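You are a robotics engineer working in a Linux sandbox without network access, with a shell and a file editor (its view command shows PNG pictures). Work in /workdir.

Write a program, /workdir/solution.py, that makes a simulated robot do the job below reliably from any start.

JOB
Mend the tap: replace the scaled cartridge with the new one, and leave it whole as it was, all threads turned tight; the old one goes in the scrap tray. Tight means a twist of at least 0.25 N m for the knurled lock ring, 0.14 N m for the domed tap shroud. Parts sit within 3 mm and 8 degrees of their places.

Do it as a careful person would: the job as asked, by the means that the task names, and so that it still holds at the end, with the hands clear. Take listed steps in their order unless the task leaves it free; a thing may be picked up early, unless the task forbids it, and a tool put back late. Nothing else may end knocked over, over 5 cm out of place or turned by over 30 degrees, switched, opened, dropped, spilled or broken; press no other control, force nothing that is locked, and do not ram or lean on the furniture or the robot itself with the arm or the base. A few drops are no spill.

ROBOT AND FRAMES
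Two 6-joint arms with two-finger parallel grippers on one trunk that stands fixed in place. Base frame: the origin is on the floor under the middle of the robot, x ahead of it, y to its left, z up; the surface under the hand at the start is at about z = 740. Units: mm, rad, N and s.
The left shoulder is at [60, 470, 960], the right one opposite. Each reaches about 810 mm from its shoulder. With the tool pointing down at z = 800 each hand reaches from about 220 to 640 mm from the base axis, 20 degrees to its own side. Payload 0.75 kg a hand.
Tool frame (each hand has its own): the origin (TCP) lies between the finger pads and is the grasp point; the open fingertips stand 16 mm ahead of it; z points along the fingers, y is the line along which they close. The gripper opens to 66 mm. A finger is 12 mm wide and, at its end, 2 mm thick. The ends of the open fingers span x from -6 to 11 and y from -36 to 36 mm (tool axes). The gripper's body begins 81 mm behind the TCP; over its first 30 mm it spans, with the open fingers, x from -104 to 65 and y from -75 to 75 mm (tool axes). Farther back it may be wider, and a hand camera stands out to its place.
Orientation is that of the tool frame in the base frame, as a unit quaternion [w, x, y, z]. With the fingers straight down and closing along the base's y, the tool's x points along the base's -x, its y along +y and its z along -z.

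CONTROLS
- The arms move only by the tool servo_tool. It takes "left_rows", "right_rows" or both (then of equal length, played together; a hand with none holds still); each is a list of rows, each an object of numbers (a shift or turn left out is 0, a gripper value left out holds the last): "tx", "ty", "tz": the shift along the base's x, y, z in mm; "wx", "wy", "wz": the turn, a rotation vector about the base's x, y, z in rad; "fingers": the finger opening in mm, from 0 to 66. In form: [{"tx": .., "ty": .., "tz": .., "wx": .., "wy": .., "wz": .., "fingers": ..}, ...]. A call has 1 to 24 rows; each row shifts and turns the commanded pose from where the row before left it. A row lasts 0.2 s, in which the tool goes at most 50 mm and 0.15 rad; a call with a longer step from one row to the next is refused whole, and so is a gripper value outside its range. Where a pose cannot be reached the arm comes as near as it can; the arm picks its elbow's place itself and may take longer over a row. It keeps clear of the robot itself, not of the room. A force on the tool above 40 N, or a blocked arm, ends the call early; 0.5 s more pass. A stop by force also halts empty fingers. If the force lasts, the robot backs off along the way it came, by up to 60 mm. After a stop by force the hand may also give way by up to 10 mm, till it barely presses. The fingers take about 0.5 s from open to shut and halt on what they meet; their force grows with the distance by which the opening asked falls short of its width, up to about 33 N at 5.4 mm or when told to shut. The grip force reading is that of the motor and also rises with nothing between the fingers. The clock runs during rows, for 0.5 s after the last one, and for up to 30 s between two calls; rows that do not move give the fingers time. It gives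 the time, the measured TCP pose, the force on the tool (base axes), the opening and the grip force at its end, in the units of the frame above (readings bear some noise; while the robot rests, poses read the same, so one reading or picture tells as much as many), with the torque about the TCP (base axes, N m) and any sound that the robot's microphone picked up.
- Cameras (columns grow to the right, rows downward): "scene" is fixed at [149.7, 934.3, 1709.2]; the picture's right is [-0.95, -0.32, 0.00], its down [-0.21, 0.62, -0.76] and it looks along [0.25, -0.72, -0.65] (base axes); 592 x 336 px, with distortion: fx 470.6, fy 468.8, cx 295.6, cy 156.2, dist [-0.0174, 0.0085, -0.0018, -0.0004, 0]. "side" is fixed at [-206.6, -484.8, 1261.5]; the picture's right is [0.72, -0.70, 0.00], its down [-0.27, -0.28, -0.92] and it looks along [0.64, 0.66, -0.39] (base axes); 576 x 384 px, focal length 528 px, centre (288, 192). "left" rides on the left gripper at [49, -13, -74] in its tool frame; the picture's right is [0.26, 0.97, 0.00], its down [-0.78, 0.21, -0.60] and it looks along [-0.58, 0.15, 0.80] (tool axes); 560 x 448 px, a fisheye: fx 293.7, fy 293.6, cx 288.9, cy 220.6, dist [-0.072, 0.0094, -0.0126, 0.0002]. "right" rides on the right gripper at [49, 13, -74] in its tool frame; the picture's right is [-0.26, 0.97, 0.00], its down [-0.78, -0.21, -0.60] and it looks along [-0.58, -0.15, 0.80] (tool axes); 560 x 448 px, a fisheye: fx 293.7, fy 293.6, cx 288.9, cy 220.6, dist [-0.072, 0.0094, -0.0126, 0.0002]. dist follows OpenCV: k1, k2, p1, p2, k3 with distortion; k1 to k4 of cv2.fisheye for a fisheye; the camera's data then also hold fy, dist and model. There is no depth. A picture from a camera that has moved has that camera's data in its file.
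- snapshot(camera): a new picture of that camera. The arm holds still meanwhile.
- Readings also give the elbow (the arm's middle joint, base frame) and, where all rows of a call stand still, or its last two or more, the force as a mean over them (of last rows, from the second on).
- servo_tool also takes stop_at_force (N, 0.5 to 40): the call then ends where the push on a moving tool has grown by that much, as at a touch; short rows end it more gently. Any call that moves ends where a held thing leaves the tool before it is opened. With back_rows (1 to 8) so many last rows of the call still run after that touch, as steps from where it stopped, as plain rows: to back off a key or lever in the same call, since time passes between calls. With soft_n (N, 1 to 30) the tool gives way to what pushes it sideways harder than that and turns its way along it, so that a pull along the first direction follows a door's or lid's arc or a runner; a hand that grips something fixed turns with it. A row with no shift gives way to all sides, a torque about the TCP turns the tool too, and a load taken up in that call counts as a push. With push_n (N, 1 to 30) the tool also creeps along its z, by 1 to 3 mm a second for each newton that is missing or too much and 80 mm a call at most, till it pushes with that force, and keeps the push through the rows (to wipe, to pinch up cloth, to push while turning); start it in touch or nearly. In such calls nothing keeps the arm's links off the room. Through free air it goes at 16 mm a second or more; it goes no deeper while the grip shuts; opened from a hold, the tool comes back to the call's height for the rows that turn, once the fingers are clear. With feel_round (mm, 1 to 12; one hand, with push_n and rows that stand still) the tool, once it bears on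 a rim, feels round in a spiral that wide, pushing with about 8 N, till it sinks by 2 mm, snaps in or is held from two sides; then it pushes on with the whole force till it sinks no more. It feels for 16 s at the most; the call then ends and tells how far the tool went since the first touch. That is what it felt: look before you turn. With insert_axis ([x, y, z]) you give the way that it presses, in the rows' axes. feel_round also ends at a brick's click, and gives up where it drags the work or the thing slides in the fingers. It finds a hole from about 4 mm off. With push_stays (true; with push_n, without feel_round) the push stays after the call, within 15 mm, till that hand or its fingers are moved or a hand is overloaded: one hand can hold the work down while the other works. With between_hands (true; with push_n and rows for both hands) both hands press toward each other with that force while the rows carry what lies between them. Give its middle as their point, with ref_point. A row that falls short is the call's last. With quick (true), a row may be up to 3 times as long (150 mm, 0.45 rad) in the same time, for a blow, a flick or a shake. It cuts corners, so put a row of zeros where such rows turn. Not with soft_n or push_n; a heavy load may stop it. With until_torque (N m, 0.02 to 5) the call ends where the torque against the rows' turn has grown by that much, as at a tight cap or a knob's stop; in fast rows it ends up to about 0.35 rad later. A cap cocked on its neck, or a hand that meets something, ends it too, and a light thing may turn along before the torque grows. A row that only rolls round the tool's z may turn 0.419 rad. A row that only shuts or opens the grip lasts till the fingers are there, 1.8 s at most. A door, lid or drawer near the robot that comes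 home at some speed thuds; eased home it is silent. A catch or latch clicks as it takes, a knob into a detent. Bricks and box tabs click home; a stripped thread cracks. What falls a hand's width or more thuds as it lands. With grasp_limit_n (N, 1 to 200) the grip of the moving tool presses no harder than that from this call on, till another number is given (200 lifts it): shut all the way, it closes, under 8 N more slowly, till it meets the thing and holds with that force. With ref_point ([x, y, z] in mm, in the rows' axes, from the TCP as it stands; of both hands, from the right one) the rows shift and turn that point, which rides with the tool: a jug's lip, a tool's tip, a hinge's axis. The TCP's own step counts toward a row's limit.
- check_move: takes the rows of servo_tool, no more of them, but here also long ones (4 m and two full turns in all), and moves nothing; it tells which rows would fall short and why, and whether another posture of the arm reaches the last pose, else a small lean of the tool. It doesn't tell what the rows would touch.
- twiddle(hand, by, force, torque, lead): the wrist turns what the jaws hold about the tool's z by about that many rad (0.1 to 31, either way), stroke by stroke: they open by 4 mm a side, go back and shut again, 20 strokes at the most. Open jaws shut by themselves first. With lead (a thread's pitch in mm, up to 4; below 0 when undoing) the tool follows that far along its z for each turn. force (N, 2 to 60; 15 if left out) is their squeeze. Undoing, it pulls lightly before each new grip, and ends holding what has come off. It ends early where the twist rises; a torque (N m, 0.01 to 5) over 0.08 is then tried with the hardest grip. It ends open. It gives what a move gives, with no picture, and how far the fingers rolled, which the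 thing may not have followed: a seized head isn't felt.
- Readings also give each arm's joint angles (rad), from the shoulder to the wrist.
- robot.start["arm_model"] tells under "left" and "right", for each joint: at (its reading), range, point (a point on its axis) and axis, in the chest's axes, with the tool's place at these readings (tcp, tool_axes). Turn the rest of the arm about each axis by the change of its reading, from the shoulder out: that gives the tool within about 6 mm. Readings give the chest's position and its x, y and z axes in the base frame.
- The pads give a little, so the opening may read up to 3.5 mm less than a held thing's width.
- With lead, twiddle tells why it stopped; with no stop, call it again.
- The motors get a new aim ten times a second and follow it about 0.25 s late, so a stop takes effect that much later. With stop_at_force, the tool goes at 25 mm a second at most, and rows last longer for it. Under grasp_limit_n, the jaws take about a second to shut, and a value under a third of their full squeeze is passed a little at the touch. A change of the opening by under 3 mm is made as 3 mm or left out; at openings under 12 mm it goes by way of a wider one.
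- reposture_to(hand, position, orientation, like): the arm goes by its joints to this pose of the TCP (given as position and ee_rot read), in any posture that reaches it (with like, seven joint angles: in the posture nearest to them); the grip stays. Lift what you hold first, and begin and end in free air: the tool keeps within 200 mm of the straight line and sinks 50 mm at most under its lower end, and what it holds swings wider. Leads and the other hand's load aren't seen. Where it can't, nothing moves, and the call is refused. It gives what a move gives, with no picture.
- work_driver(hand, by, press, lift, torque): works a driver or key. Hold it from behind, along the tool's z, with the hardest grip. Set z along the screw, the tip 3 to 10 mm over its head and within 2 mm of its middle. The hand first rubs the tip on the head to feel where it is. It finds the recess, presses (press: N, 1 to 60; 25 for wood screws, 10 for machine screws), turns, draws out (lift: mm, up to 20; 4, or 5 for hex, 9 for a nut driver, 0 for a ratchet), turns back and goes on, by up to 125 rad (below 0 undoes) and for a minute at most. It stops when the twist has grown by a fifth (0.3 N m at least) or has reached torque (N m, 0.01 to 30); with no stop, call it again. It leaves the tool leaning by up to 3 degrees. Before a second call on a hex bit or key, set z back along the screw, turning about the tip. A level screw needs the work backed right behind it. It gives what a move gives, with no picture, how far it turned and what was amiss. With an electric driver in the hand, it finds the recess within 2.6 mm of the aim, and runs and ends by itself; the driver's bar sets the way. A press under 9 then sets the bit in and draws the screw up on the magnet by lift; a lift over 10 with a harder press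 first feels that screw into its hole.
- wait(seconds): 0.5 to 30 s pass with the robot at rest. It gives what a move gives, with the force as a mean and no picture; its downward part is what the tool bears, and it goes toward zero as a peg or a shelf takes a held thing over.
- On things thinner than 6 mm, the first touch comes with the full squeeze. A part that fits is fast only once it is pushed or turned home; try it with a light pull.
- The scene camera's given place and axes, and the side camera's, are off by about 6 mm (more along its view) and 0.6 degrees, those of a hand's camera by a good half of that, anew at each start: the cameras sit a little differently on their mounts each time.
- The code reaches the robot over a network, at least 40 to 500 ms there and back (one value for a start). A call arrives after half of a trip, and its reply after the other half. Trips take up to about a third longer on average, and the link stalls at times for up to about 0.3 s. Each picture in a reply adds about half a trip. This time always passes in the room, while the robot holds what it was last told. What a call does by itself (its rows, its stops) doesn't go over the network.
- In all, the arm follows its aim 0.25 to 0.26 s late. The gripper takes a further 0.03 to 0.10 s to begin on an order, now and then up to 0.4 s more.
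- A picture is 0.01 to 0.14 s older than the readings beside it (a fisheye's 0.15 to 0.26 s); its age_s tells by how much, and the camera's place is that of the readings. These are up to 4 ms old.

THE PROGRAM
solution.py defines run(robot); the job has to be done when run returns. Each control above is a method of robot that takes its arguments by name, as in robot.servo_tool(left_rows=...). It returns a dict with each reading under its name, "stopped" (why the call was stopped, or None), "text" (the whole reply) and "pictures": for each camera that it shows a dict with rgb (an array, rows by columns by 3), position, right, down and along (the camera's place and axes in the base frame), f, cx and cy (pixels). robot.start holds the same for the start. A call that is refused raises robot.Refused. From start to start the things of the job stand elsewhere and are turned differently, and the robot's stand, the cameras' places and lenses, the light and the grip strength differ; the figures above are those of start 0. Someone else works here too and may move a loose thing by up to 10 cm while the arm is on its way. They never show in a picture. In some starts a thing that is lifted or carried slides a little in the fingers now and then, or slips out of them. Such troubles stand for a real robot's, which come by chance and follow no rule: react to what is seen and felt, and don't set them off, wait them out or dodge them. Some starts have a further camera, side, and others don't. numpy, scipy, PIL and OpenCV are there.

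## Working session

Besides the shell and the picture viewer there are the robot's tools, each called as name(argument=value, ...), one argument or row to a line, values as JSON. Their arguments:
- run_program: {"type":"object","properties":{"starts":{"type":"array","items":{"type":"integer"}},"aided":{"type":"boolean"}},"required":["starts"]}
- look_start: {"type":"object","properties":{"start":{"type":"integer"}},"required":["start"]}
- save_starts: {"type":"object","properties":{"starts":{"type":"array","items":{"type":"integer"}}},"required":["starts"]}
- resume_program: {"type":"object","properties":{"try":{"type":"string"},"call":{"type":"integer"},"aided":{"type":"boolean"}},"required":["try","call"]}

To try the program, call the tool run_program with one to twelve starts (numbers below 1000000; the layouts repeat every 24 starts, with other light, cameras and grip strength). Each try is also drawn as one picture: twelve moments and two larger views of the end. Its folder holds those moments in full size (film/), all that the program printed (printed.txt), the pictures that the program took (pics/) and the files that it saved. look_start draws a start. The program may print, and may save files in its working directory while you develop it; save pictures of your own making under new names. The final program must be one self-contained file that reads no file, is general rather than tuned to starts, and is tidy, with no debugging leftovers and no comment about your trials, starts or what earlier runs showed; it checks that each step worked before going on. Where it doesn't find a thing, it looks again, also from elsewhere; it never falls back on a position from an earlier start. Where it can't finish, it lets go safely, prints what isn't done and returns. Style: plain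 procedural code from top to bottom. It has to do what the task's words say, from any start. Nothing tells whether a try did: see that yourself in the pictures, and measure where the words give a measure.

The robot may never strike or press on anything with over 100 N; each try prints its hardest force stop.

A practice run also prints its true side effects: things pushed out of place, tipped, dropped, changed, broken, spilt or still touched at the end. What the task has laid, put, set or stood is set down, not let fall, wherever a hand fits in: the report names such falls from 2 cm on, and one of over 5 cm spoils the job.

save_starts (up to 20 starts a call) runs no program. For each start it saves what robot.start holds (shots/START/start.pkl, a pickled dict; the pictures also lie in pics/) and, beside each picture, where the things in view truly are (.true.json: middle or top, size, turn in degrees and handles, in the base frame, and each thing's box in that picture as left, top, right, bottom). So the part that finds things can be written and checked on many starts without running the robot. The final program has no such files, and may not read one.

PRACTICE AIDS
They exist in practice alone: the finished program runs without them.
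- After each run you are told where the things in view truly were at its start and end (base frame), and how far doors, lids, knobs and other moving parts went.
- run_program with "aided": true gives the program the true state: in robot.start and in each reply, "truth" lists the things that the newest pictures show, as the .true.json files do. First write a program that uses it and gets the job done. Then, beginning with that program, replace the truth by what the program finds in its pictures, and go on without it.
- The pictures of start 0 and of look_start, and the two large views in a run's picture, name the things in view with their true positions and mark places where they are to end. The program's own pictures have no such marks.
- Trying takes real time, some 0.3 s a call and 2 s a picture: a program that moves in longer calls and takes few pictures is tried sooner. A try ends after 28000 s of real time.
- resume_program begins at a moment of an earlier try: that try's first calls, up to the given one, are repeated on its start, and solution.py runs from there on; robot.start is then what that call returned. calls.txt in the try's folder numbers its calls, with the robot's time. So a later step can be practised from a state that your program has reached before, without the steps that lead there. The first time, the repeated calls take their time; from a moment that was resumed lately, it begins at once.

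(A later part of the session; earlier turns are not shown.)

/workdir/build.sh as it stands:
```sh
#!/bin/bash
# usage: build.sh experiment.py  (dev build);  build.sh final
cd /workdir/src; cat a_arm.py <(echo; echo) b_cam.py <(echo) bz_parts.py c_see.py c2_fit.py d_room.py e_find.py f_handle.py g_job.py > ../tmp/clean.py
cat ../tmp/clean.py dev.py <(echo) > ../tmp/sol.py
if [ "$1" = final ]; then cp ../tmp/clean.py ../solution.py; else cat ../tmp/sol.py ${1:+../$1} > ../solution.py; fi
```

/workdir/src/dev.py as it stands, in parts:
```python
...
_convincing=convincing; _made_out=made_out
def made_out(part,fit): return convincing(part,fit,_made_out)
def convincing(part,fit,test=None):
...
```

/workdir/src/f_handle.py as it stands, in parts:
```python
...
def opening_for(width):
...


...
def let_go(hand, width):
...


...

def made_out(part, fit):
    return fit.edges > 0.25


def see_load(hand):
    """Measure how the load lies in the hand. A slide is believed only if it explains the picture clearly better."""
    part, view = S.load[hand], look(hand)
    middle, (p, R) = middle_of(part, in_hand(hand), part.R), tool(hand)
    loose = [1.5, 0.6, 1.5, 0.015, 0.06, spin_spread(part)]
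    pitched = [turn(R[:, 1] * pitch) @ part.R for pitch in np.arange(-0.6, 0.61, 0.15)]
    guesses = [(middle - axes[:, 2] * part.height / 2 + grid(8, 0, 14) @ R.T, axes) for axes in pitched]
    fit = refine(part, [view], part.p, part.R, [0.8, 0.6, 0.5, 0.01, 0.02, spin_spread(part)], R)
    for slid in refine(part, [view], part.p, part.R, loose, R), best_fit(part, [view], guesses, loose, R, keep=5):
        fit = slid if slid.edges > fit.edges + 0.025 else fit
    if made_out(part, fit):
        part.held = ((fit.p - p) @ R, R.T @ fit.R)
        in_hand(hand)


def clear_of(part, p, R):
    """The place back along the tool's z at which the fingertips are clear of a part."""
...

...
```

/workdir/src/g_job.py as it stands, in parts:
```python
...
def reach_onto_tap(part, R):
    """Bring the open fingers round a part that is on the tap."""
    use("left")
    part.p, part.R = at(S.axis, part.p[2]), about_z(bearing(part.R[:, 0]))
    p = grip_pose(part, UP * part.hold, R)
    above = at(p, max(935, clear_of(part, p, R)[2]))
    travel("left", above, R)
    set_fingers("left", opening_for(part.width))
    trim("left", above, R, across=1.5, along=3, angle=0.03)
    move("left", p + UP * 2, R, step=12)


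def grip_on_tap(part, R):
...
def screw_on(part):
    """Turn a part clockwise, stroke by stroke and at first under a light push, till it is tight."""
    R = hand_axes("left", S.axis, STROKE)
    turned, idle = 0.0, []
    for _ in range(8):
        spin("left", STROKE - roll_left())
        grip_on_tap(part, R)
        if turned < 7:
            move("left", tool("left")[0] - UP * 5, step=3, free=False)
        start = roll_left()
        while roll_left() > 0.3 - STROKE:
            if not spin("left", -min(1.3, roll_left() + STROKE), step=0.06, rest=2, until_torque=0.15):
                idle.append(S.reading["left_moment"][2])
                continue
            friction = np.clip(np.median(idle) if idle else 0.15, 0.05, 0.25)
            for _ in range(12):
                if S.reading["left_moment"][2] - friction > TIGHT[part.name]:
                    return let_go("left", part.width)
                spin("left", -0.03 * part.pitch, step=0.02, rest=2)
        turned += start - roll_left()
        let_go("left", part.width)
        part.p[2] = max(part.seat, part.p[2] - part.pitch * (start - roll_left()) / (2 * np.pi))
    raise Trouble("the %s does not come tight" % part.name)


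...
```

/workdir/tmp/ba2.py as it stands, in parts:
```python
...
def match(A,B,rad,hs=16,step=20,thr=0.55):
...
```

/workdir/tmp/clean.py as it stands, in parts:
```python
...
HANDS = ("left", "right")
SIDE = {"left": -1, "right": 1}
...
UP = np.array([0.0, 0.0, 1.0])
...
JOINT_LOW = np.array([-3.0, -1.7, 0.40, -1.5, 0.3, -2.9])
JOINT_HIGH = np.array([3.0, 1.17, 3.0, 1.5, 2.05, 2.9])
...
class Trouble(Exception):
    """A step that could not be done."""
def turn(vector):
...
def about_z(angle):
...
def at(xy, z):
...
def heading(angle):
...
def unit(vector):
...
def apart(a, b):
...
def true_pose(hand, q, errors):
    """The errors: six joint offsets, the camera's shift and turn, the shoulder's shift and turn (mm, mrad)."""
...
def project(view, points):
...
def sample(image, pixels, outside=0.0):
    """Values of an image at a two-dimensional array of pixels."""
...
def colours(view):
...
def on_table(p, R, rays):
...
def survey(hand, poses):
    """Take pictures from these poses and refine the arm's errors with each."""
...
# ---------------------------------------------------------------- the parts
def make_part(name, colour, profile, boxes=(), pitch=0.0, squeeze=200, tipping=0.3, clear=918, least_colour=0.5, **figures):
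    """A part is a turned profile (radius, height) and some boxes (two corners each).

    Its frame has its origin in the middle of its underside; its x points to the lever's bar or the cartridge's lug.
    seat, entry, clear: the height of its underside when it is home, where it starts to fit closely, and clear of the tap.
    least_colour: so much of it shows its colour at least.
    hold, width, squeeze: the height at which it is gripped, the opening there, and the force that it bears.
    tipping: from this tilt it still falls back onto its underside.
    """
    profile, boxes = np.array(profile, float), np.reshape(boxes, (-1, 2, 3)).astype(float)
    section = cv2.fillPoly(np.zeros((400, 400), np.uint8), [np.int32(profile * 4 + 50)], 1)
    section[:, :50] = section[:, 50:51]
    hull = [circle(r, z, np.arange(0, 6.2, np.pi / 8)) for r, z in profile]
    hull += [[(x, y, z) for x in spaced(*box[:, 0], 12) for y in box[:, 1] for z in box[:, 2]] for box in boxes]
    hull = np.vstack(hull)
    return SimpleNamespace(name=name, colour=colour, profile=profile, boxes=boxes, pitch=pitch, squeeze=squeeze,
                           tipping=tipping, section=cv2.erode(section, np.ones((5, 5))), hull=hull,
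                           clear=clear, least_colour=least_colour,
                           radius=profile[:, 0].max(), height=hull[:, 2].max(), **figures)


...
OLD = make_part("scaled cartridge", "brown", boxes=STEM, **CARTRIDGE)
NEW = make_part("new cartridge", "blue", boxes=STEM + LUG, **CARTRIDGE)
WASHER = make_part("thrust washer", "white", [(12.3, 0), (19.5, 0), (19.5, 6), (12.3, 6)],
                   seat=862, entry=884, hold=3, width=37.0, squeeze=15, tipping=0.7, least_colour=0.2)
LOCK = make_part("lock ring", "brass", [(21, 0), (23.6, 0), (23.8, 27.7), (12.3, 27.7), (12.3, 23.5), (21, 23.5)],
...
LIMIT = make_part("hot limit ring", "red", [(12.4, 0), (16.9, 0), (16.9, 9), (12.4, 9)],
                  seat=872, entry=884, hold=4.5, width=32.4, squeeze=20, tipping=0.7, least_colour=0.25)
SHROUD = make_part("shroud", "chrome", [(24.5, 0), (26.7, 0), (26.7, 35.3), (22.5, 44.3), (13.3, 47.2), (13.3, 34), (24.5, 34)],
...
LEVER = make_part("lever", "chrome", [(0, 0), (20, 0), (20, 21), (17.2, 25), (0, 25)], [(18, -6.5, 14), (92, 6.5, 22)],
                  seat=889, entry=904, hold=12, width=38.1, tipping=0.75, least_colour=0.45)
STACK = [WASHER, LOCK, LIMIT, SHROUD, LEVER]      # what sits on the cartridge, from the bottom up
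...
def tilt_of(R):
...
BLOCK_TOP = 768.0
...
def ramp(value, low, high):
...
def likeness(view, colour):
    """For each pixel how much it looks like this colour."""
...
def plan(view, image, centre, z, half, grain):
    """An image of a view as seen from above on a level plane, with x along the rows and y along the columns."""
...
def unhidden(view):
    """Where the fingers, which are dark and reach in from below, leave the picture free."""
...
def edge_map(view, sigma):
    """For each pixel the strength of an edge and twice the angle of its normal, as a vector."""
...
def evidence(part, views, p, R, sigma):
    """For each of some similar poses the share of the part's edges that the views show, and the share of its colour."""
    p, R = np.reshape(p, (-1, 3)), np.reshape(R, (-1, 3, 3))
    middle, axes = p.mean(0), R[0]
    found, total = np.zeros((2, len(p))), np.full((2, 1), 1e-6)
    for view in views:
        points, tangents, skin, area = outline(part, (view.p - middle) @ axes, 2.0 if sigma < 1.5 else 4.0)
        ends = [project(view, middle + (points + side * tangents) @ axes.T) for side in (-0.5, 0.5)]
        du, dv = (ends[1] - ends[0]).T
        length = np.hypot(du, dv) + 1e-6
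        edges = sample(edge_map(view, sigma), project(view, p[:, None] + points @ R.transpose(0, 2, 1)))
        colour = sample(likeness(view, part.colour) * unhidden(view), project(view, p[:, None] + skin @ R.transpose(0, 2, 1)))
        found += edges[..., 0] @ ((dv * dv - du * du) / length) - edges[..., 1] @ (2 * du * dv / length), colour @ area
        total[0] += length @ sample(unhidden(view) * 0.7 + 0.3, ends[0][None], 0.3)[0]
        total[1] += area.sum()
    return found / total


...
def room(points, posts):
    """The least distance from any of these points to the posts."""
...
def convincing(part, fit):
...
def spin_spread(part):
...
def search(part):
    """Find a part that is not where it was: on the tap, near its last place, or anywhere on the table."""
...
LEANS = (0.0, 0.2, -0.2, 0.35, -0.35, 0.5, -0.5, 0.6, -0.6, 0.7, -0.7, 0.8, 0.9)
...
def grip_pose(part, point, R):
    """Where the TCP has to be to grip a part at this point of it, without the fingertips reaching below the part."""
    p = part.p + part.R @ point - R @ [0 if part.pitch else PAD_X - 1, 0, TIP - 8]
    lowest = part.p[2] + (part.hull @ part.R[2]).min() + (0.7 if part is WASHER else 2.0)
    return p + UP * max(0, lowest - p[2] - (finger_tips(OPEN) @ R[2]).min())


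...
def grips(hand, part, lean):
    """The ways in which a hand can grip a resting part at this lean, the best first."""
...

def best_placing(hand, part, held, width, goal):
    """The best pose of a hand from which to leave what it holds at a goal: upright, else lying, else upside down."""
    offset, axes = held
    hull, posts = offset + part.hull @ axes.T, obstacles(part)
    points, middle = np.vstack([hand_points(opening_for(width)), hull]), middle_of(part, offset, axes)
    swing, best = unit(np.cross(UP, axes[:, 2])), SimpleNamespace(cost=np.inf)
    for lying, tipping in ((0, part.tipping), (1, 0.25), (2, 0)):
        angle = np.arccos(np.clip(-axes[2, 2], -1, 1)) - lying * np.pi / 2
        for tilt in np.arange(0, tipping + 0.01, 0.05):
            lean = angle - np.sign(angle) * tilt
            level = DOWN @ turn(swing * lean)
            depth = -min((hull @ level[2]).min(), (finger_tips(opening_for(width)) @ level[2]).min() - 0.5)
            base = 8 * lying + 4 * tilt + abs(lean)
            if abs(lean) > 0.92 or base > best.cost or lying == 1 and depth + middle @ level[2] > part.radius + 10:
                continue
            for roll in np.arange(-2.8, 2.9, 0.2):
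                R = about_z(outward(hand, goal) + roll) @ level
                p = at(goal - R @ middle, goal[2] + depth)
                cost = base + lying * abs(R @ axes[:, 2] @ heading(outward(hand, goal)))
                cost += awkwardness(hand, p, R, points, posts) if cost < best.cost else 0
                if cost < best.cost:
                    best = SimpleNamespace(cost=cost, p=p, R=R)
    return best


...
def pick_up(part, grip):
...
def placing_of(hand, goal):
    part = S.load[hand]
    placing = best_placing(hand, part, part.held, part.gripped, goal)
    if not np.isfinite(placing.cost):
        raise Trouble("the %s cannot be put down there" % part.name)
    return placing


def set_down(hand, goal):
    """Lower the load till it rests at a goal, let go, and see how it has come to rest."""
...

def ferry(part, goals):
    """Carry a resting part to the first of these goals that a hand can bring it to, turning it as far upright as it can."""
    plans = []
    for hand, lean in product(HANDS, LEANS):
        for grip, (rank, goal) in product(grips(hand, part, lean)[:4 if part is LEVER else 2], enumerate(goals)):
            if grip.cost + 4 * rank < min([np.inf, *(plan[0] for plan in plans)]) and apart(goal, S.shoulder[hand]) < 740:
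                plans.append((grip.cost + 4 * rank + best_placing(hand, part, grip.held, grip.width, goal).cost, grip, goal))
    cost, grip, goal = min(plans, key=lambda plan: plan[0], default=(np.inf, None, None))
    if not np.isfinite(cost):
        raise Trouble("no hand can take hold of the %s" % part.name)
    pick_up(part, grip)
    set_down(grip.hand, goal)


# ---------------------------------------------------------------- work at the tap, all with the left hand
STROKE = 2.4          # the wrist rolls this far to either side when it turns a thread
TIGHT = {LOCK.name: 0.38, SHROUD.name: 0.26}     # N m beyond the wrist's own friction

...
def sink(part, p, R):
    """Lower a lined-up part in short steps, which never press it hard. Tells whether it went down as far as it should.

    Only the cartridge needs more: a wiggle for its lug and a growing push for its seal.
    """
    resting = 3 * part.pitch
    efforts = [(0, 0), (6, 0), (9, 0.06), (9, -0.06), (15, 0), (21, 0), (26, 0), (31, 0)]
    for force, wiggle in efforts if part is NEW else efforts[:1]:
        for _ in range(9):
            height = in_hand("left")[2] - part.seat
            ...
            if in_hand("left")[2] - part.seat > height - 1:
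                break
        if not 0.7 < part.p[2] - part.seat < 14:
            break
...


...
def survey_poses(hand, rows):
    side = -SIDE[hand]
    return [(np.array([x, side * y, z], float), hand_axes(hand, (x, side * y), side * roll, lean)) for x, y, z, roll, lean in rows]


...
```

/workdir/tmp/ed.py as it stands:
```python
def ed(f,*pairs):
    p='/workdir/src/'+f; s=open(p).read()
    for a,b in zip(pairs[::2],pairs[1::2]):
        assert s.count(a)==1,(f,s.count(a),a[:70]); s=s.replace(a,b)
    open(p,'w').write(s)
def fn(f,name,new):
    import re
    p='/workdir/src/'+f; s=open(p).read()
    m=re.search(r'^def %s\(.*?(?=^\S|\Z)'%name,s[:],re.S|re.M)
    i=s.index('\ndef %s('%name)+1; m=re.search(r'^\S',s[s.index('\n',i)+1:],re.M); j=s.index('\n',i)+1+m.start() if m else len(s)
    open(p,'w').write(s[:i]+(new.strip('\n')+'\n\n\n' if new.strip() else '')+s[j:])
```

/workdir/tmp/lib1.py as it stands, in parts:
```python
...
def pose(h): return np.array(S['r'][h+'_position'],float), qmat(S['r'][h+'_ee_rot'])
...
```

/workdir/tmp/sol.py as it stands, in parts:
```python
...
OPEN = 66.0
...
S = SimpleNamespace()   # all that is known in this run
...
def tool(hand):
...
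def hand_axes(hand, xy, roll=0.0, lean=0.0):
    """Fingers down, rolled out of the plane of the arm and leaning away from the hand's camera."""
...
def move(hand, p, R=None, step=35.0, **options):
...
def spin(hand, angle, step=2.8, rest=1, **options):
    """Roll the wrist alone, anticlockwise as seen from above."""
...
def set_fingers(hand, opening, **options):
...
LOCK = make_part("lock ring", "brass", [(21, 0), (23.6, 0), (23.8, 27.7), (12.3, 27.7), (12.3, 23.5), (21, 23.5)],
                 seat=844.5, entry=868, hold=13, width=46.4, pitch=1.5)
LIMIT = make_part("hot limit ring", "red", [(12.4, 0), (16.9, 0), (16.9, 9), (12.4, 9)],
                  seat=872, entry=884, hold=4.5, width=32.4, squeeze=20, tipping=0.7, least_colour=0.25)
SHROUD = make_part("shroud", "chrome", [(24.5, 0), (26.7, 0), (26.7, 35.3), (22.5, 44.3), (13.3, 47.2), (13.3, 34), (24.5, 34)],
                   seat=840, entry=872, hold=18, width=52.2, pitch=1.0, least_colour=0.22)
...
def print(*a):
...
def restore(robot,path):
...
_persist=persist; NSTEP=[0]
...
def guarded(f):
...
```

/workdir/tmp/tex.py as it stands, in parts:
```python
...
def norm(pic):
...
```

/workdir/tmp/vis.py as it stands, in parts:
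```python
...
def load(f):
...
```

```bash
cd /workdir/tmp && cat > e2.py <<'E'
from ed import *
ed('g_job.py','if not 0.7 < part.p[2] - part.seat < 14:','if not 0.7 < part.p[2] - part.seat < 18:')
ed('f_handle.py','(0.7 if part is WASHER else 2.0)','part.margin')
ed('bz_parts.py','def make_part(name, colour, profile, boxes=(), pitch=0.0, squeeze=200, tipping=0.3, clear=918, least_colour=0.5, **figures):',
'def make_part(name, colour, profile, boxes=(), **figures):',
'''    return SimpleNamespace(name=name, colour=colour, profile=profile, boxes=boxes, pitch=pitch, squeeze=squeeze,
                           tipping=tipping, section=cv2.erode(section, np.ones((5, 5))), hull=hull,
                           clear=clear, least_colour=least_colour,
                           radius=profile[:, 0].max(), height=hull[:, 2].max(), **figures)
''','''    usual = dict(pitch=0.0, squeeze=200, margin=2.0, tipping=0.3, clear=918, least_colour=0.5)
    return SimpleNamespace(name=name, colour=colour, profile=profile, boxes=boxes, hull=hull, radius=profile[:, 0].max(),
                           height=hull[:, 2].max(), section=cv2.erode(section, np.ones((5, 5))), **{**usual, **figures})
''',
'''    tipping: from this''','''    margin: the fingertips stay this far above its underside.
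    tipping: from this''',
'squeeze=15, tipping','squeeze=15, margin=0.7, tipping','squeeze=20, tipping','squeeze=20, margin=3.0, tipping')
E
python3 e2.py; cd ..; ./build.sh; python3 - <<'E'
import ast,re,collections
s=open('/workdir/tmp/clean.py').read(); t=ast.parse(s)
names=[n.name for n in t.body if isinstance(n,ast.FunctionDef)]+[x.id for n in t.body if isinstance(n,ast.Assign) for tt in n.targets for x in ast.walk(tt) if isinstance(x,ast.Name)]
use=collections.Counter(x.id for x in ast.walk(t) if isinstance(x,ast.Name) and isinstance(x.ctx,ast.Load))
print('unused',[n for n in names if not use[n]]); print('once',[n for n in names if use[n]==1])
for n in t.body:
    if isinstance(n,ast.FunctionDef):
        st={x.id for x in ast.walk(n) if isinstance(x,ast.Name) and isinstance(x.ctx,ast.Store)}|{a.arg for a in n.args.args}; ld={x.id for x in ast.walk(n) if isinstance(x,ast.Name) and isinstance(x.ctx,ast.Load)}
        if st-ld-{'_'}: print(n.name,st-ld)
L=s.split('\n'); print(len(L),[ (k,sum(len(l)>k for l in L)) for k in (100,110,120,125,130,140)])
E
cat > tmp/tq.py <<'E'
import sys,glob,re,pickle,numpy as np
for f in sorted(sum([glob.glob('/workdir/runs/%s_*/full.txt'%r) for r in sys.argv[1:]],[])):
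    L=open(f).read().split('\n'); log={n:(k,r) for n,_,k,r in pickle.load(open(f.replace('full.txt','log.pkl'),'rb'))}
    for i,l in enumerate(L):
        m=re.match(r'\s*screw_on\((.*?)\) #(\d+)',l)
        if m:
            n=int(m[2]); e=[int(x[1]) for x in (re.search(r'(?:\) #|CK s\d+ )(\d+)',y) for y in L[i+1:]) if x][0]
            idle=[log[j][1]['left_moment'][2] for j in range(n+1,e) if 'until_torque' in log[j][0] and not log[j][1]['stopped']]
            stops=[j for j in range(n+1,e) if 'until_torque' in log[j][0] and log[j][1]['stopped']]
            seq=[]
            for j in range(stops[-1],e):
                if 'left_moment' not in log[j][1] or 'fingers' in log[j][0].get('left_rows',[{}])[0]: break
                seq.append(log[j][1]['left_moment'][2])
            print(f.split('/')[-2],m[1][:6],'idle %.2f..%.2f med %.2f'%(min(idle),max(idle),np.median(idle)),'stops',len(stops),seq)
E
python3 tmp/tq.py 031 028
```

```text
unused ['run']
once ['row', 'command', 'given_pose', 'make_view', 'table_pixels', 'finger_edges', 'begin', 'inside', 'outline', 'shifted', 'find_block', 'find_tap', 'edge_map', 'stances', 'parking_spot', 'fit_spin', 'holds', 'made_out', 'unscrew', 'scrap', 'fetch', 'line_up', 'sink', 'lower_onto_tap', 'screw_on', 'press_home', 'put_on', 'measure_tap', 'get_bearings', 'persist', 'withdraw', 'LINKS', 'JOINT_LOW', 'JOINT_HIGH', 'GIVE', 'ERROR_SPREAD', 'LUG', 'BLOCK_HALF', 'SPOUT', 'LEANS', 'TIGHT']
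made_out {'part'}
1650 [(100, 158), (110, 96), (120, 36), (125, 16), (130, 8), (140, 0)]Traceback (most recent call last):
  File "/workdir/tmp/tq.py", line 3, in <module>
    L=open(f).read().split('\n'); log={n:(k,r) for n,_,k,r in pickle.load(open(f.replace('full.txt','log.pkl'),'rb'))}
                                                                          ~~~~^^^^^^^^^^^^^^^^^^^^^^^^^^^^^^^^^^^^^^
FileNotFoundError: [Errno 2] No such file or directory: '/workdir/runs/028_start49/log.pkl'
```

```bash
cd /workdir; sed -i 's|^    L=open(f).read().split(.\\n.); log=|    import os\n    if not os.path.exists(f.replace("full.txt","log.pkl")): continue\n    L=open(f).read().split("\\n"); log=|' tmp/tq.py; python3 tmp/tq.py 031 028
```

```text
028_start51 lock r idle 0.02..0.52 med 0.15 stops 1 [-0.48, 0.52, 0.63, -0.45]
028_start51 shroud idle 0.10..0.37 med 0.14 stops 1 [-0.35, 0.36, 0.8, -0.39]
028_start52 lock r idle 0.05..0.49 med 0.14 stops 1 [-0.47, 0.51, 0.53, -0.47]
028_start52 shroud idle 0.10..0.19 med 0.15 stops 1 [-0.26, 0.42, -0.19]
028_start53 lock r idle 0.11..0.50 med 0.17 stops 1 [-0.53, 0.5, 0.71, -0.47]
028_start53 shroud idle 0.11..0.34 med 0.15 stops 1 [-0.38, 0.26, 0.68, -0.38]
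028_start55 lock r idle 0.05..0.24 med 0.16 stops 1 [0.04, 0.62, 0.05]
028_start55 shroud idle 0.09..0.40 med 0.16 stops 1 [-0.37, 0.39, 0.79, -0.22]
028_start56 lock r idle 0.12..0.24 med 0.16 stops 1 [-0.2, 0.39, 0.46, 0.58, -0.28]
028_start56 shroud idle 0.10..0.22 med 0.17 stops 1 [-0.4, 0.35, 0.55, -0.18]
028_start57 lock r idle 0.08..0.34 med 0.14 stops 1 [-0.53, 0.52, 0.65, -0.36]
028_start57 shroud idle 0.04..0.26 med 0.11 stops 1 [-0.23, 0.32, 0.33, 0.47, -0.26]
028_start59 lock r idle 0.11..0.18 med 0.15 stops 1 [-0.22, 0.73, -0.18]
028_start59 shroud idle 0.07..0.18 med 0.12 stops 1 [-0.21, 0.45, -0.16]
028_start60 lock r idle 0.02..0.35 med 0.15 stops 1 [-0.47, 0.49, 0.6, -0.47]
028_start60 shroud idle 0.08..0.39 med 0.16 stops 1 [-0.36, 0.45, -0.16]
031_start50 lock r idle 0.12..0.28 med 0.18 stops 1 [-0.4, 0.48, 0.57, -0.46]
031_start50 shroud idle 0.12..0.20 med 0.17 stops 1 [-0.39, 0.24, 0.36, 0.38, 0.39, 0.39, 0.6, -0.31]
031_start58 lock r idle 0.13..0.21 med 0.14 stops 1 [-0.45, 0.66, -0.27]
031_start58 shroud idle 0.10..0.22 med 0.16 stops 1 [-0.36, 0.37, 0.59, -0.19]
031_start61 lock r idle 0.10..0.18 med 0.15 stops 1 [-0.31, 0.37, 0.48, 0.57, -0.26]
031_start61 shroud idle 0.08..0.25 med 0.15 stops 1 [-0.31, 0.33, 0.33, 0.3, 0.35, 0.36, 0.39, 0.41, 0.87, -0.21]
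031_start62 lock r idle 0.10..0.37 med 0.15 stops 1 [-0.47, 0.45, 0.56, -0.43]
031_start62 shroud idle 0.10..0.36 med 0.14 stops 1 [-0.09, 0.67, 0.04]
031_start65 lock r idle 0.10..0.16 med 0.14 stops 1 [-0.42, 0.47, 0.58, -0.25]
031_start65 shroud idle 0.10..0.20 med 0.14 stops 1 [-0.39, 0.39, 0.37, 0.89, -0.32]
031_start67 lock r idle 0.12..0.21 med 0.18 stops 1 [-0.56, 0.58, -0.53]
031_start67 shroud idle 0.12..0.20 med 0.15 stops 1 [-0.25, 0.39, 0.63, -0.22]
031_start70 lock r idle 0.04..0.19 med 0.15 stops 1 [-0.28, 0.47, 0.49, 0.6, -0.48]
031_start70 shroud idle 0.07..0.37 med 0.12 stops 1 [-0.41, 0.18, 0.37, 0.53, -0.31]
031_start71 lock r idle 0.12..0.20 med 0.16 stops 1 [-0.44, 0.64, -0.41]
031_start71 shroud idle 0.10..0.20 med 0.13 stops 1 [-0.32, 0.35, 0.4, -0.27]
```

```bash
cd /workdir; cat > tmp/tq2.py <<'E'
import sys,glob,re,pickle,numpy as np
from scipy.spatial.transform import Rotation as Ro
for f in sys.argv[1:]:
    f='/workdir/runs/%s/full.txt'%f
    L=open(f).read().split("\n"); log={n:(k,r) for n,_,k,r in pickle.load(open(f.replace('full.txt','log.pkl'),'rb'))}
    for i,l in enumerate(L):
        m=re.match(r'\s*screw_on\((.*?)\) #(\d+)',l)
        if m:
            n=int(m[2]); e=[int(x[1]) for x in (re.search(r'(?:\) #|CK s\d+ )(\d+)',y) for y in L[i+1:]) if x][0]
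            stops=[j for j in range(n+1,e) if 'until_torque' in log[j][0] and log[j][1]['stopped']]
            print(f.split('/')[-2],m[1])
            for j in range(stops[-1]-1,e):
                k,r=log[j]; rows=k.get('left_rows',[])
                print('  ',j,'cmd wz %.3f'%sum(w.get('wz',0) for w in rows),'q',r['left_joint angles'],'M',r['left_moment'],'w',r['left_grip_width'],(r['stopped'] or '')[:200])
                if 'fingers' in rows[0]: break
E
python3 tmp/tq2.py 031_start67 031_start50 031_start70
```

```text
031_start67 lock ring
   597 cmd wz -1.299 q [0.689, 0.714, 0.0, 1.133, -0.016, 1.297, -1.461] M [0.09, -0.13, 0.16] w 46.9 
   598 cmd wz -0.940 q [0.688, 0.716, 0.0, 1.133, -0.01, 1.299, -2.342] M [-0.31, 0.12, -0.56] w 45.8 stopped in row 16 (left hand): the torque grew by the amount asked; the commanded pose is now the measured one
   599 cmd wz -0.045 q [0.688, 0.716, 0.0, 1.133, -0.01, 1.299, -2.344] M [-0.01, 0.01, 0.58] w 45.8 
   600 cmd wz 0.043 q [0.688, 0.716, 0.0, 1.133, -0.01, 1.299, -2.344] M [-0.44, -0.01, -0.53] w 45.8 
   601 cmd wz 0.000 q [0.688, 0.716, 0.0, 1.133, -0.009, 1.295, -2.335] M [0.14, 0.04, -0.13] w 65.8 
031_start67 shroud
   735 cmd wz -1.299 q [0.688, 0.71, 0.0, 1.14, -0.014, 1.292, -1.466] M [0.24, 0.35, 0.15] w 53.0 
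   736 cmd wz -0.934 q [0.688, 0.71, 0.0, 1.14, -0.014, 1.288, -2.08] M [-0.04, 0.17, -0.25] w 53.0 stopped in row 12 (left hand): the torque grew by the amount asked; the commanded pose is now the measured one
   737 cmd wz -0.030 q [0.688, 0.71, 0.0, 1.14, -0.014, 1.288, -2.082] M [-0.12, 0.08, 0.39] w 53.0 
   738 cmd wz -0.030 q [0.686, 0.71, 0.0, 1.14, -0.014, 1.288, -2.101] M [0.08, 0.04, 0.63] w 53.0 
   739 cmd wz 0.042 q [0.688, 0.71, 0.0, 1.14, -0.014, 1.288, -2.1] M [-0.12, 0.05, -0.22] w 53.0 
   740 cmd wz 0.000 q [0.688, 0.71, 0.0, 1.14, -0.012, 1.285, -2.1] M [0.13, 0.04, -0.12] w 66.0 
031_start50 lock ring
   545 cmd wz 0.000 q [0.691, 0.716, 0.0, 1.138, -0.03, 1.293, 2.36] M [-0.03, 0.43, 0.0] w 46.2 
031_start50 shroud
   746 cmd wz 0.000 q [0.689, 0.719, 0.0, 1.124, -0.023, 1.306, 2.354] M [-0.13, 0.07, -0.01] w 52.5 
031_start70 lock ring
   582 cmd wz -1.298 q [0.642, 0.88, 0.0, 0.824, -0.037, 1.417, -1.482] M [-0.12, -0.44, 0.04] w 45.8 
   583 cmd wz -0.918 q [0.642, 0.881, 0.0, 0.82, -0.031, 1.419, -2.309] M [-0.24, -0.17, -0.28] w 45.8 stopped in row 15 (left hand): the torque grew by the amount asked; the commanded pose is now the measured one
   584 cmd wz -0.045 q [0.642, 0.881, 0.0, 0.82, -0.031, 1.417, -2.318] M [0.07, 0.24, 0.47] w 45.8 
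   585 cmd wz -0.045 q [0.642, 0.881, 0.0, 0.82, -0.031, 1.419, -2.36] M [0.04, 0.19, 0.49] w 45.6 
   586 cmd wz -0.045 q [0.642, 0.881, 0.0, 0.82, -0.031, 1.419, -2.409] M [-0.02, -0.19, 0.6] w 45.6 
   587 cmd wz 0.039 q [0.644, 0.881, 0.0, 0.82, -0.035, 1.419, -2.403] M [-0.21, 0.14, -0.48] w 45.6 
   588 cmd wz 0.000 q [0.644, 0.881, 0.0, 0.819, -0.035, 1.419, -2.393] M [0.09, 0.08, 0.0] w 65.6 
031_start70 shroud
   762 cmd wz 0.000 q [0.644, 0.894, 0.0, 0.798, -0.03, 1.443, 2.414] M [-0.16, -0.31, -0.14] w 53.0 
```

```bash
cd /workdir/tmp && cat > e3.py <<'E'
from ed import *
ed('g_job.py','''                    return let_go("left", part.width)
''','''                    set_fingers("left", opening_for(part.width))
                    return
''')
ed('f_handle.py','''def made_out(part, fit):
    return fit.edges > 0.25


''','','if made_out(part, fit):','if made_out(part, fit):')
ed('f_handle.py','def see_load(hand):','''def made_out(part, fit):
    return fit.edges > 0.25


def see_load(hand):''')
E
python3 e3.py; cd ..; grep -n "^CK s1[01]" runs/031_start67/full.txt; cat > tmp/ft.py <<'E'
def probe(part,sign):
    R=hand_axes('left',S.axis,0); reach_onto_tap(part,R); spin('left',0.1*sign,step=0.05); grip_on_tap(part,R); q0=S.reading['left_joint angles'][6]; out=[]
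    for i in range(14):
        spin('left',0.006*sign,step=0.006,rest=2); out.append('%.3f:%.2f'%(S.reading['left_joint angles'][6]-q0,S.reading['left_moment'][2]))
    print('!!',part.name[:6],sign,' '.join(out)); set_fingers('left',OPEN); move("left", clear_of(part, *tool("left")), step=15)
def run(robot):
    restore(robot,'/workdir/runs/031_start67/ck_s9.pkl')
    def f():
        _persist(put_on,LOCK); probe(LOCK,1); probe(LOCK,1); _persist(put_on,LOCK); _persist(put_on,LIMIT); _persist(put_on,SHROUD); probe(SHROUD,1); probe(SHROUD,1)
    guarded(f)
E
./build.sh tmp/ft.py; grep -n "^CK s9" runs/031_start67/full.txt
```

```text
92:CK s10 613
102:CK s11 664
81:CK s9 518
```

resume_program(
  try="031_start67",
  call=518,
  aided=true,
)

```text
start 67: the program ran to its end; ended at 1743 s after 405 calls; force stops 0; side effects: none; picture: runs/033_start67/film.png
truly, at the start (base frame, mm): new cartridge middle [593.0, -58.0, 779.0], turned 33.0 degrees; domed tap shroud middle [470.0, 135.0, 864.0], turned -90.0 degrees; tap lever middle [434.0, 135.0, 902.0], turned -90.0 degrees; scrap tray top [475.0, -140.0, 744.0], turned -90.0 degrees; scrap tray middle [475.0, -140.0, 751.0], turned -90.0 degrees
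truly, at the end (base frame, mm): new cartridge middle [469.0, 135.0, 865.0], turned -87.0 degrees; hot limit ring middle [471.0, 135.0, 876.0], turned -89.0 degrees; domed tap shroud middle [470.0, 135.0, 864.0], turned 178.0 degrees; tap lever middle [409.0, 554.0, 752.0], turned -79.0 degrees; scaled cartridge middle [471.0, -142.0, 783.0], turned -159.0 degrees; scrap tray top [475.0, -140.0, 744.0], turned -90.0 degrees; scrap tray middle [475.0, -140.0, 751.0], turned -90.0 degrees; tap leaflet middle [828.0, 26.0, 873.0], turned -77.0 degrees
#647 !! lock r 1 0.000:0.02 0.000:-0.19 0.000:-0.19 0.002:-0.46 0.004:-0.48 0.009:-0.42 0.018:-0.48 0.025:-0.46 0.026:-0.40 0.035:-0.48 0.053:-0.16 0.056:-0.21 0.065:-0.28 0.067:-0.17
#675 !! lock r 1 0.000:0.20 0.000:0.04 0.000:-0.27 0.004:-0.45 0.004:-0.40 0.007:-0.48 0.018:-0.47 0.019:-0.44 0.033:-0.42 0.033:-0.39 0.039:-0.45 0.054:-0.39 0.054:-0.40 0.056:-0.39
#896 !! shroud 1 0.000:0.05 0.000:0.04 0.000:-0.16 0.004:-0.36 0.004:-0.35 0.018:-0.40 0.018:-0.34 0.019:-0.35 0.032:-0.38 0.032:-0.40 0.046:-0.38 0.047:-0.38 0.054:-0.41 0.054:-0.42
#921 !! shroud 1 0.000:0.05 0.000:-0.14 0.000:-0.16 0.003:-0.34 0.005:-0.31 0.012:-0.41 0.021:-0.34 0.021:-0.38 0.030:-0.39 0.037:-0.39 0.044:-0.39 0.045:-0.36 0.054:-0.41 0.063:-0.39
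```

```bash
cd /workdir && awk 'length>120 {print FILENAME":"FNR": "$0}' src/[a-g]*.py | grep -v '^src/dev' ; sed -n 60,72p src/b_cam.py
```

```text
src/a_arm.py:166:     if np.any(q < JOINT_LOW) or np.any(q > JOINT_HIGH) or np.linalg.norm(true_pose(hand, q, S.errors[hand])[0] - p) > 0.5:
src/a_arm.py:243:     return [(p0 + share * (p - p0), turn(share * lean) @ about_z(share * roll) @ R0) for share in np.arange(1, count + 1) / count]
src/b_cam.py:49:     """A picture with its pose, where it shows the bare table, and the gains that make the table always look the same."""
src/b_cam.py:58:     bare = cv2.erode(np.uint8(~other | (stats[:, 4] < 80)[labels]), np.ones((7, 7)), borderType=cv2.BORDER_CONSTANT, borderValue=0)
src/b_cam.py:137:     for other, second in nlargest(count, candidates, key=lambda candidate: np.count_nonzero(pattern[1] * candidate[1][1])):
src/b_cam.py:161:     return np.concatenate([on_table(*poses.get(id(a), (a.p, a.R)), rays_a) - on_table(*poses.get(id(b), (b.p, b.R)), rays_b)
src/b_cam.py:195:     """Match an arm's views closely with each other and with the other arm's, bring in its fingertips, and draw the chart."""
src/bz_parts.py:6:     seat, entry, clear: the height of its underside when it is home, where it starts to fit closely, and clear of the tap.
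src/bz_parts.py:19:     return SimpleNamespace(name=name, colour=colour, profile=profile, boxes=boxes, hull=hull, radius=profile[:, 0].max(),
src/bz_parts.py:32: CARTRIDGE = dict(profile=[(0, 0), (17.4, 0), (17.4, 8), (17.4, 35), (16.4, 36), (11.9, 36), (11.9, 57), (10.8, 58), (0, 58)],
src/bz_parts.py:43: SHROUD = make_part("shroud", "chrome", [(24.5, 0), (26.7, 0), (26.7, 35.3), (22.5, 44.3), (13.3, 47.2), (13.3, 34), (24.5, 34)],
src/bz_parts.py:69:     """What shows of a part from a point of its frame: edge points with their tangents, and surface points with their area."""
src/c2_fit.py:20:         view.maps[sigma] = np.dstack([(gx ** 2 - gy ** 2).sum(2), 2 * (gx * gy).sum(2)]) * (unhidden(view) / scale)[..., None]
src/c2_fit.py:35:         colour = sample(likeness(view, part.colour) * unhidden(view), project(view, p[:, None] + skin @ R.transpose(0, 2, 1)))
src/c2_fit.py:43:     """The best pose near this one, and its shares. The spread gives shifts and turns about the part's middle, in a frame's axes."""
src/c2_fit.py:70:     return np.stack(np.meshgrid(*(np.arange(-(reach // step), reach // step + 1) * step for reach in (x, y, z))), -1).reshape(-1, 3)
src/c2_fit.py:76:         ways = [np.eye(3), turn([np.pi, 0, 0])] + [turn([0, 0.147, 0]) @ turn([side * np.pi / 2, 0, 0]) for side in (-1, 1)]
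src/c_see.py:23:             brown=ramp(yellow - 0.3 * warm, 0.03, 0.1) * ramp(warm, -0.15, -0.03) * ramp(yellow - 1.5 * warm, 0.45, 0.3),
src/c_see.py:75:         blue, wood = (plan(view, image, centre, BLOCK_TOP + 0.5, half, grain) for image in (colours(view)[..., 2], likeness(view, "brown")))
src/c_see.py:103:     for contour in cv2.findContours(cv2.morphologyEx(red, cv2.MORPH_OPEN, np.ones((3, 3))), cv2.RETR_EXTERNAL, cv2.CHAIN_APPROX_SIMPLE)[0]:
src/d_room.py:10:     posts += [(*S.axis + about_z(S.yaw)[:2, :2] @ [x, y], 12, BLOCK_TOP) for x in np.linspace(-44, 44, 7) for y in np.linspace(-54, 54, 8)]
src/d_room.py:52:     """The place on the bare table, within easy reach of these hands, that lies nearest to a point and has this much room."""
src/d_room.py:76:     """The least height of the TCP at which the hand and its load pass well over all that is or may be near this pose."""
src/d_room.py:89:         heights[first:last + 1] = np.maximum(heights[first:last + 1], np.linspace(heights[first], heights[last], last + 1 - first))
src/e_find.py:2: LOOKOUTS = {"left": [(400, 120, 0.3), (430, 130, 2.4), (420, 250, -1.2), (400, 450, 0.0), (450, 500, 1.6), (450, 450, -2.6)],
src/e_find.py:16:     spread = [1.5, 1.5, 1e-3, 1e-4, 1e-4, spin_spread(part)] if tilt_of(part.R) < 0.01 else [1.5, 1.5, 0.7, 0.03, 0.03, 0.05]
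src/e_find.py:49:     """Look closely whether a part rests near a point, and note how. A picture in which something hides it is left out."""
src/e_find.py:81:     guesses = [(places, turn(heading(way) * tilt) @ straight.R) for tilt in (0.2, 0.4) for way in np.arange(0, 6.2, np.pi / 4)]
src/f_handle.py:6:     """Where a resting part can be gripped: a point and the fingers' line of closing in its frame, the opening, and a cost."""
src/f_handle.py:182:     """Carry a resting part to the first of these goals that a hand can bring it to, turning it as far upright as it can."""
src/f_handle.py:186:             if grip.cost + 4 * rank < min([np.inf, *(plan[0] for plan in plans)]) and apart(goal, S.shoulder[hand]) < 740:
src/f_handle.py:187:                 plans.append((grip.cost + 4 * rank + best_placing(hand, part, grip.held, grip.width, goal).cost, grip, goal))
src/g_job.py:252:     return [(np.array([x, side * y, z], float), hand_axes(hand, (x, side * y), side * roll, lean)) for x, y, z, roll, lean in rows]
src/g_job.py:283:     S.yaw = max((yaw, yaw + np.pi), key=lambda yaw: evidence(LEVER, close, at(S.axis, LEVER.seat), about_z(yaw + np.pi), 2)[0, 0])
src/g_job.py:285:     survey("right", survey_poses("right", [(360, 170, 1040, 0.3, 0), (380, 70, 1030, 0.1, 0.1), (430, 140, 1000, -0.7, 0),
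src/g_job.py:343:     steps = [(take_off, part) for part in [*STACK[::-1], OLD]] + [(scrap, OLD)] + [(put_on, part) for part in [NEW, *STACK]]


def colours(view):
    return view.picture["rgb"] * view.gains


def snap(hand):
    picture = S.robot.snapshot(camera=hand)["pictures"][hand]
    p, R = given_pose(picture)
    if hand not in S.mount:
        tcp, axes = read_pose(hand)
        S.mount[hand] = ((p - tcp) @ axes, axes.T @ R)
    offset, axes = S.mount[hand]
```

```bash
cd /workdir/tmp && cp -r ../src src_bak1 && cat > e4.py <<'E'
from ed import *
ed('a_arm.py',
'''    if np.any(q < JOINT_LOW) or np.any(q > JOINT_HIGH) or np.linalg.norm(true_pose(hand, q, S.errors[hand])[0] - p) > 0.5:
''','''    missed = np.linalg.norm(true_pose(hand, q, S.errors[hand])[0] - p)
    if np.any(q < JOINT_LOW) or np.any(q > JOINT_HIGH) or missed > 0.5:
''',
'''    return [(p0 + share * (p - p0), turn(share * lean) @ about_z(share * roll) @ R0) for share in np.arange(1, count + 1) / count]
''','''    shares = np.arange(1, count + 1) / count
    return [(p0 + share * (p - p0), turn(share * lean) @ about_z(share * roll) @ R0) for share in shares]
''')
ed('b_cam.py',
'A picture with its pose, where it shows the bare table, and the gains that make the table always look the same.','A picture with its pose, where it shows the bare table, and the gains that give the table its usual colour.',
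'''    bare = cv2.erode(np.uint8(~other | (stats[:, 4] < 80)[labels]), np.ones((7, 7)), borderType=cv2.BORDER_CONSTANT, borderValue=0)
''','''    specks = (stats[:, cv2.CC_STAT_AREA] < 80)[labels]
    bare = cv2.erode(np.uint8(~other | specks), np.ones((7, 7)), borderType=cv2.BORDER_CONSTANT, borderValue=0)
''',
'key=lambda candidate: np.count_nonzero(pattern[1] * candidate[1][1])):','key=lambda pair: np.count_nonzero(pattern[1] * pair[1][1])):',
'''    return np.concatenate([on_table(*poses.get(id(a), (a.p, a.R)), rays_a) - on_table(*poses.get(id(b), (b.p, b.R)), rays_b)
                           for a, b, rays_a, rays_b in ties]).ravel()
''','''    def hits(view, rays):
        return on_table(*poses.get(id(view), (view.p, view.R)), rays)

    return np.concatenate([hits(a, rays_a) - hits(b, rays_b) for a, b, rays_a, rays_b in ties]).ravel()
''',
"Match an arm's views closely with each other and with the other arm's, bring in its fingertips, and draw the chart.","Match an arm's views closely with each other and the other arm's, bring in its fingertips, draw the chart.")
ed('bz_parts.py',
'the height of its underside when it is home, where it starts to fit closely, and clear of the tap.','the height of its underside when it is home, starts to fit closely, and is clear of the tap.',
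'''    return SimpleNamespace(name=name, colour=colour, profile=profile, boxes=boxes, hull=hull, radius=profile[:, 0].max(),
                           height=hull[:, 2].max(), section=cv2.erode(section, np.ones((5, 5))), **{**usual, **figures})
''','''    return SimpleNamespace(name=name, colour=colour, profile=profile, boxes=boxes, hull=hull,
                           radius=profile[:, 0].max(), height=hull[:, 2].max(),
                           section=cv2.erode(section, np.ones((5, 5))), **{**usual, **figures})
''',
'''CARTRIDGE = dict(profile=[(0, 0), (17.4, 0), (17.4, 8), (17.4, 35), (16.4, 36), (11.9, 36), (11.9, 57), (10.8, 58), (0, 58)],
''','''CARTRIDGE = dict(profile=[(0, 0), (17.4, 0), (17.4, 8), (17.4, 35), (16.4, 36),
                          (11.9, 36), (11.9, 57), (10.8, 58), (0, 58)],
''',
'''SHROUD = make_part("shroud", "chrome", [(24.5, 0)''','''SHROUD = make_part("shroud", "chrome",
                   [(24.5, 0)''',
'What shows of a part from a point of its frame: edge points with their tangents, and surface points with their area.','What shows of a part from a point of its frame: edge points with tangents, and surface points with areas.')
ed('c2_fit.py',
'''        view.maps[sigma] = np.dstack([(gx ** 2 - gy ** 2).sum(2), 2 * (gx * gy).sum(2)]) * (unhidden(view) / scale)[..., None]
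''','''        doubled = np.dstack([(gx ** 2 - gy ** 2).sum(2), 2 * (gx * gy).sum(2)])
        view.maps[sigma] = doubled * (unhidden(view) / scale)[..., None]
''',
'''        edges = sample(edge_map(view, sigma), project(view, p[:, None] + points @ R.transpose(0, 2, 1)))
        colour = sample(likeness(view, part.colour) * unhidden(view), project(view, p[:, None] + skin @ R.transpose(0, 2, 1)))
''','''        at_edges, at_skin = (project(view, p[:, None] + local @ R.transpose(0, 2, 1)) for local in (points, skin))
        edges = sample(edge_map(view, sigma), at_edges)
        colour = sample(likeness(view, part.colour) * unhidden(view), at_skin)
''',
"The best pose near this one, and its shares. The spread gives shifts and turns about the part's middle, in a frame's axes.","The best pose near this one, and its shares. The spread is of shifts and turns about the middle, in a frame.",
'''    return np.stack(np.meshgrid(*(np.arange(-(reach // step), reach // step + 1) * step for reach in (x, y, z))), -1).reshape(-1, 3)
''','''    shifts = [np.arange(-(reach // step), reach // step + 1) * step for reach in (x, y, z)]
    return np.stack(np.meshgrid(*shifts), -1).reshape(-1, 3)
''',
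'''        ways = [np.eye(3), turn([np.pi, 0, 0])] + [turn([0, 0.147, 0]) @ turn([side * np.pi / 2, 0, 0]) for side in (-1, 1)]
''','''        ways = [np.eye(3), turn([np.pi, 0, 0])]
        ways += [turn([0, 0.147, 0]) @ turn([side * np.pi / 2, 0, 0]) for side in (-1, 1)]
''')
ed('c_see.py',
'''            brown=ramp(yellow - 0.3 * warm, 0.03, 0.1) * ramp(warm, -0.15, -0.03) * ramp(yellow - 1.5 * warm, 0.45, 0.3),
''','''            brown=(ramp(yellow - 0.3 * warm, 0.03, 0.1) * ramp(warm, -0.15, -0.03)
                   * ramp(yellow - 1.5 * warm, 0.45, 0.3)),
''',
'''        blue, wood = (plan(view, image, centre, BLOCK_TOP + 0.5, half, grain) for image in (colours(view)[..., 2], likeness(view, "brown")))
''','''        blue, wood = (plan(view, image, centre, BLOCK_TOP + 0.5, half, grain)
                      for image in (colours(view)[..., 2], likeness(view, "brown")))
''',
'''    for contour in cv2.findContours(cv2.morphologyEx(red, cv2.MORPH_OPEN, np.ones((3, 3))), cv2.RETR_EXTERNAL, cv2.CHAIN_APPROX_SIMPLE)[0]:
''','''    red = cv2.morphologyEx(red, cv2.MORPH_OPEN, np.ones((3, 3)))
    for contour in cv2.findContours(red, cv2.RETR_EXTERNAL, cv2.CHAIN_APPROX_SIMPLE)[0]:
''')
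ed('d_room.py',
'''    posts += [(*S.axis + about_z(S.yaw)[:2, :2] @ [x, y], 12, BLOCK_TOP) for x in np.linspace(-44, 44, 7) for y in np.linspace(-54, 54, 8)]
''','''    block = product(np.linspace(-44, 44, 7), np.linspace(-54, 54, 8))
    posts += [(*S.axis + about_z(S.yaw)[:2, :2] @ point, 12, BLOCK_TOP) for point in block]
''',
'The place on the bare table, within easy reach of these hands, that lies nearest to a point and has this much room.','The place on the bare table, in easy reach of these hands and with this much room, nearest to a point.',
'The least height of the TCP at which the hand and its load pass well over all that is or may be near this pose.','The least height of the TCP at which hand and load pass well over all that is or may be near this pose.',
'''        heights[first:last + 1] = np.maximum(heights[first:last + 1], np.linspace(heights[first], heights[last], last + 1 - first))
''','''        slope = np.linspace(heights[first], heights[last], last + 1 - first)
        heights[first:last + 1] = np.maximum(heights[first:last + 1], slope)
''')
ed('e_find.py',
'''LOOKOUTS = {"left": [(400, 120, 0.3), (430, 130, 2.4), (420, 250, -1.2), (400, 450, 0.0), (450, 500, 1.6), (450, 450, -2.6)],
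            "right": [(400, -100, -0.3), (430, -150, -2.4), (400, -350, 0.0), (430, -350, 2.4)]}
''','''LOOKOUTS = {          # x, y and roll of the hand for pictures that cover the table
    "left": [(400, 120, 0.3), (430, 130, 2.4), (420, 250, -1.2), (400, 450, 0.0), (450, 500, 1.6), (450, 450, -2.6)],
    "right": [(400, -100, -0.3), (430, -150, -2.4), (400, -350, 0.0), (430, -350, 2.4)]}
''',
'''    spread = [1.5, 1.5, 1e-3, 1e-4, 1e-4, spin_spread(part)] if tilt_of(part.R) < 0.01 else [1.5, 1.5, 0.7, 0.03, 0.03, 0.05]
''','''    upright = tilt_of(part.R) < 0.01
    spread = [1.5, 1.5, 1e-3, 1e-4, 1e-4, spin_spread(part)] if upright else [1.5, 1.5, 0.7, 0.03, 0.03, 0.05]
''',
'Look closely whether a part rests near a point, and note how. A picture in which something hides it is left out.','Look closely whether a part rests near a point, and note how. A picture in which it is hidden is left out.',
'''    guesses = [(places, turn(heading(way) * tilt) @ straight.R) for tilt in (0.2, 0.4) for way in np.arange(0, 6.2, np.pi / 4)]
''','''    guesses = [(places, turn(heading(angle) * tilt) @ straight.R)
               for tilt in (0.2, 0.4) for angle in np.arange(0, 6.2, np.pi / 4)]
''')
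ed('f_handle.py',
"Where a resting part can be gripped: a point and the fingers' line of closing in its frame, the opening, and a cost.","Where a resting part can be gripped: a point and a line of closing in its frame, the opening, and a cost.",
'''def made_out(part, fit):
''','''def made_out(fit):
''','if made_out(part, fit):','if made_out(fit):')
fn('f_handle.py','ferry','''
def ferry(part, goals):
    """Carry a resting part to the first of these goals that can be reached, turning it as far upright as may be."""
    least, choice = np.inf, None
    for hand, lean in product(HANDS, LEANS):
        for grip, (rank, goal) in product(grips(hand, part, lean)[:4 if part is LEVER else 2], enumerate(goals)):
            cost = grip.cost + 4 * rank
            if cost < least and apart(goal, S.shoulder[hand]) < 740:
                placing = best_placing(hand, part, grip.held, grip.width, goal, least - cost)
                if placing:
                    least, choice = cost + placing.cost, (grip, goal)
    if not choice:
        raise Trouble("no hand can take hold of the %s" % part.name)
    grip, goal = choice
    pick_up(part, grip)
    set_down(grip.hand, goal)
''')
ed('f_handle.py',
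'def best_placing(hand, part, held, width, goal):','def best_placing(hand, part, held, width, goal, least=np.inf):',
'''The best pose of a hand from which to leave what it holds at a goal: upright, else lying, else upside down."""''','''The best pose from which a hand can leave its load at a goal (upright, lying or upside down), or None."""''',
'swing, best = unit(np.cross(UP, axes[:, 2])), SimpleNamespace(cost=np.inf)','swing, best = unit(np.cross(UP, axes[:, 2])), None',
'base > best.cost','base > least',
'if cost < best.cost else 0','if cost < least else 0',
'''                if cost < best.cost:
                    best = SimpleNamespace(cost=cost, p=p, R=R)
''','''                if cost < least:
                    least, best = cost, SimpleNamespace(cost=cost, p=p, R=R)
''',
'if not np.isfinite(placing.cost):','if not placing:')
ed('g_job.py',
'''    side = -SIDE[hand]
    return [(np.array([x, side * y, z], float), hand_axes(hand, (x, side * y), side * roll, lean)) for x, y, z, roll, lean in rows]
''','''    """Poses from rows of x, y, z, roll and lean, which are mirrored for the right hand."""
    side = -SIDE[hand]
    return [(at((x, side * y), z), hand_axes(hand, (x, side * y), side * roll, lean)) for x, y, z, roll, lean in rows]
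''',
'''    S.yaw = max((yaw, yaw + np.pi), key=lambda yaw: evidence(LEVER, close, at(S.axis, LEVER.seat), about_z(yaw + np.pi), 2)[0, 0])
''','''    shown = [evidence(LEVER, close, at(S.axis, LEVER.seat), about_z(yaw + half), 2)[0, 0] for half in (np.pi, 0)]
    S.yaw = yaw + np.pi * np.argmax(shown)
''',
'''    survey("right", survey_poses("right", [(360, 170, 1040, 0.3, 0), (380, 70, 1030, 0.1, 0.1), (430, 140, 1000, -0.7, 0),
                                           (430, 120, 950, 0.8, 0), (440, 130, 950, 2.0, 0), (440, 110, 900, 0, 0.3),
                                           (360, 100, 880, -0.3, 0), (380, 300, 880, -1.2, 0.25)]))
''','''    survey("right", survey_poses("right", [
        (360, 170, 1040, 0.3, 0), (380, 70, 1030, 0.1, 0.1), (430, 140, 1000, -0.7, 0), (430, 120, 950, 0.8, 0),
        (440, 130, 950, 2.0, 0), (440, 110, 900, 0, 0.3), (360, 100, 880, -0.3, 0), (380, 300, 880, -1.2, 0.25)]))
''',
'''    steps = [(take_off, part) for part in [*STACK[::-1], OLD]] + [(scrap, OLD)] + [(put_on, part) for part in [NEW, *STACK]]
''','''    steps = [(take_off, part) for part in [*reversed(STACK), OLD]]
    steps += [(scrap, OLD)]
    steps += [(put_on, part) for part in [NEW, *STACK]]
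''')
ed('dev.py','def made_out(part,fit): return convincing(part,fit,_made_out)',"def made_out(fit): return convincing(sys._getframe(1).f_locals['part'],fit,lambda part,fit:_made_out(fit))")
E
python3 e4.py; cd ..; ./build.sh; awk 'length>120 {print FILENAME":"FNR": "$0}' tmp/clean.py; cd tmp; python3 t14.py "[(450,270)]" | head -4
```

```text
(450, 270) 0.0  | l -0.35 w38->3.14 (0.00) | l 0.80 w38->1.62 (0.76) 6s
(450, 270) 0.5  | l 0.80 w38->1.62 (0.76) 4s
(450, 270) 1.0  | l 0.70 w12->1.57 (1.00) 3s
(450, 270) 1.5  | l -0.70 w38->1.57 (0.76) 4s
```

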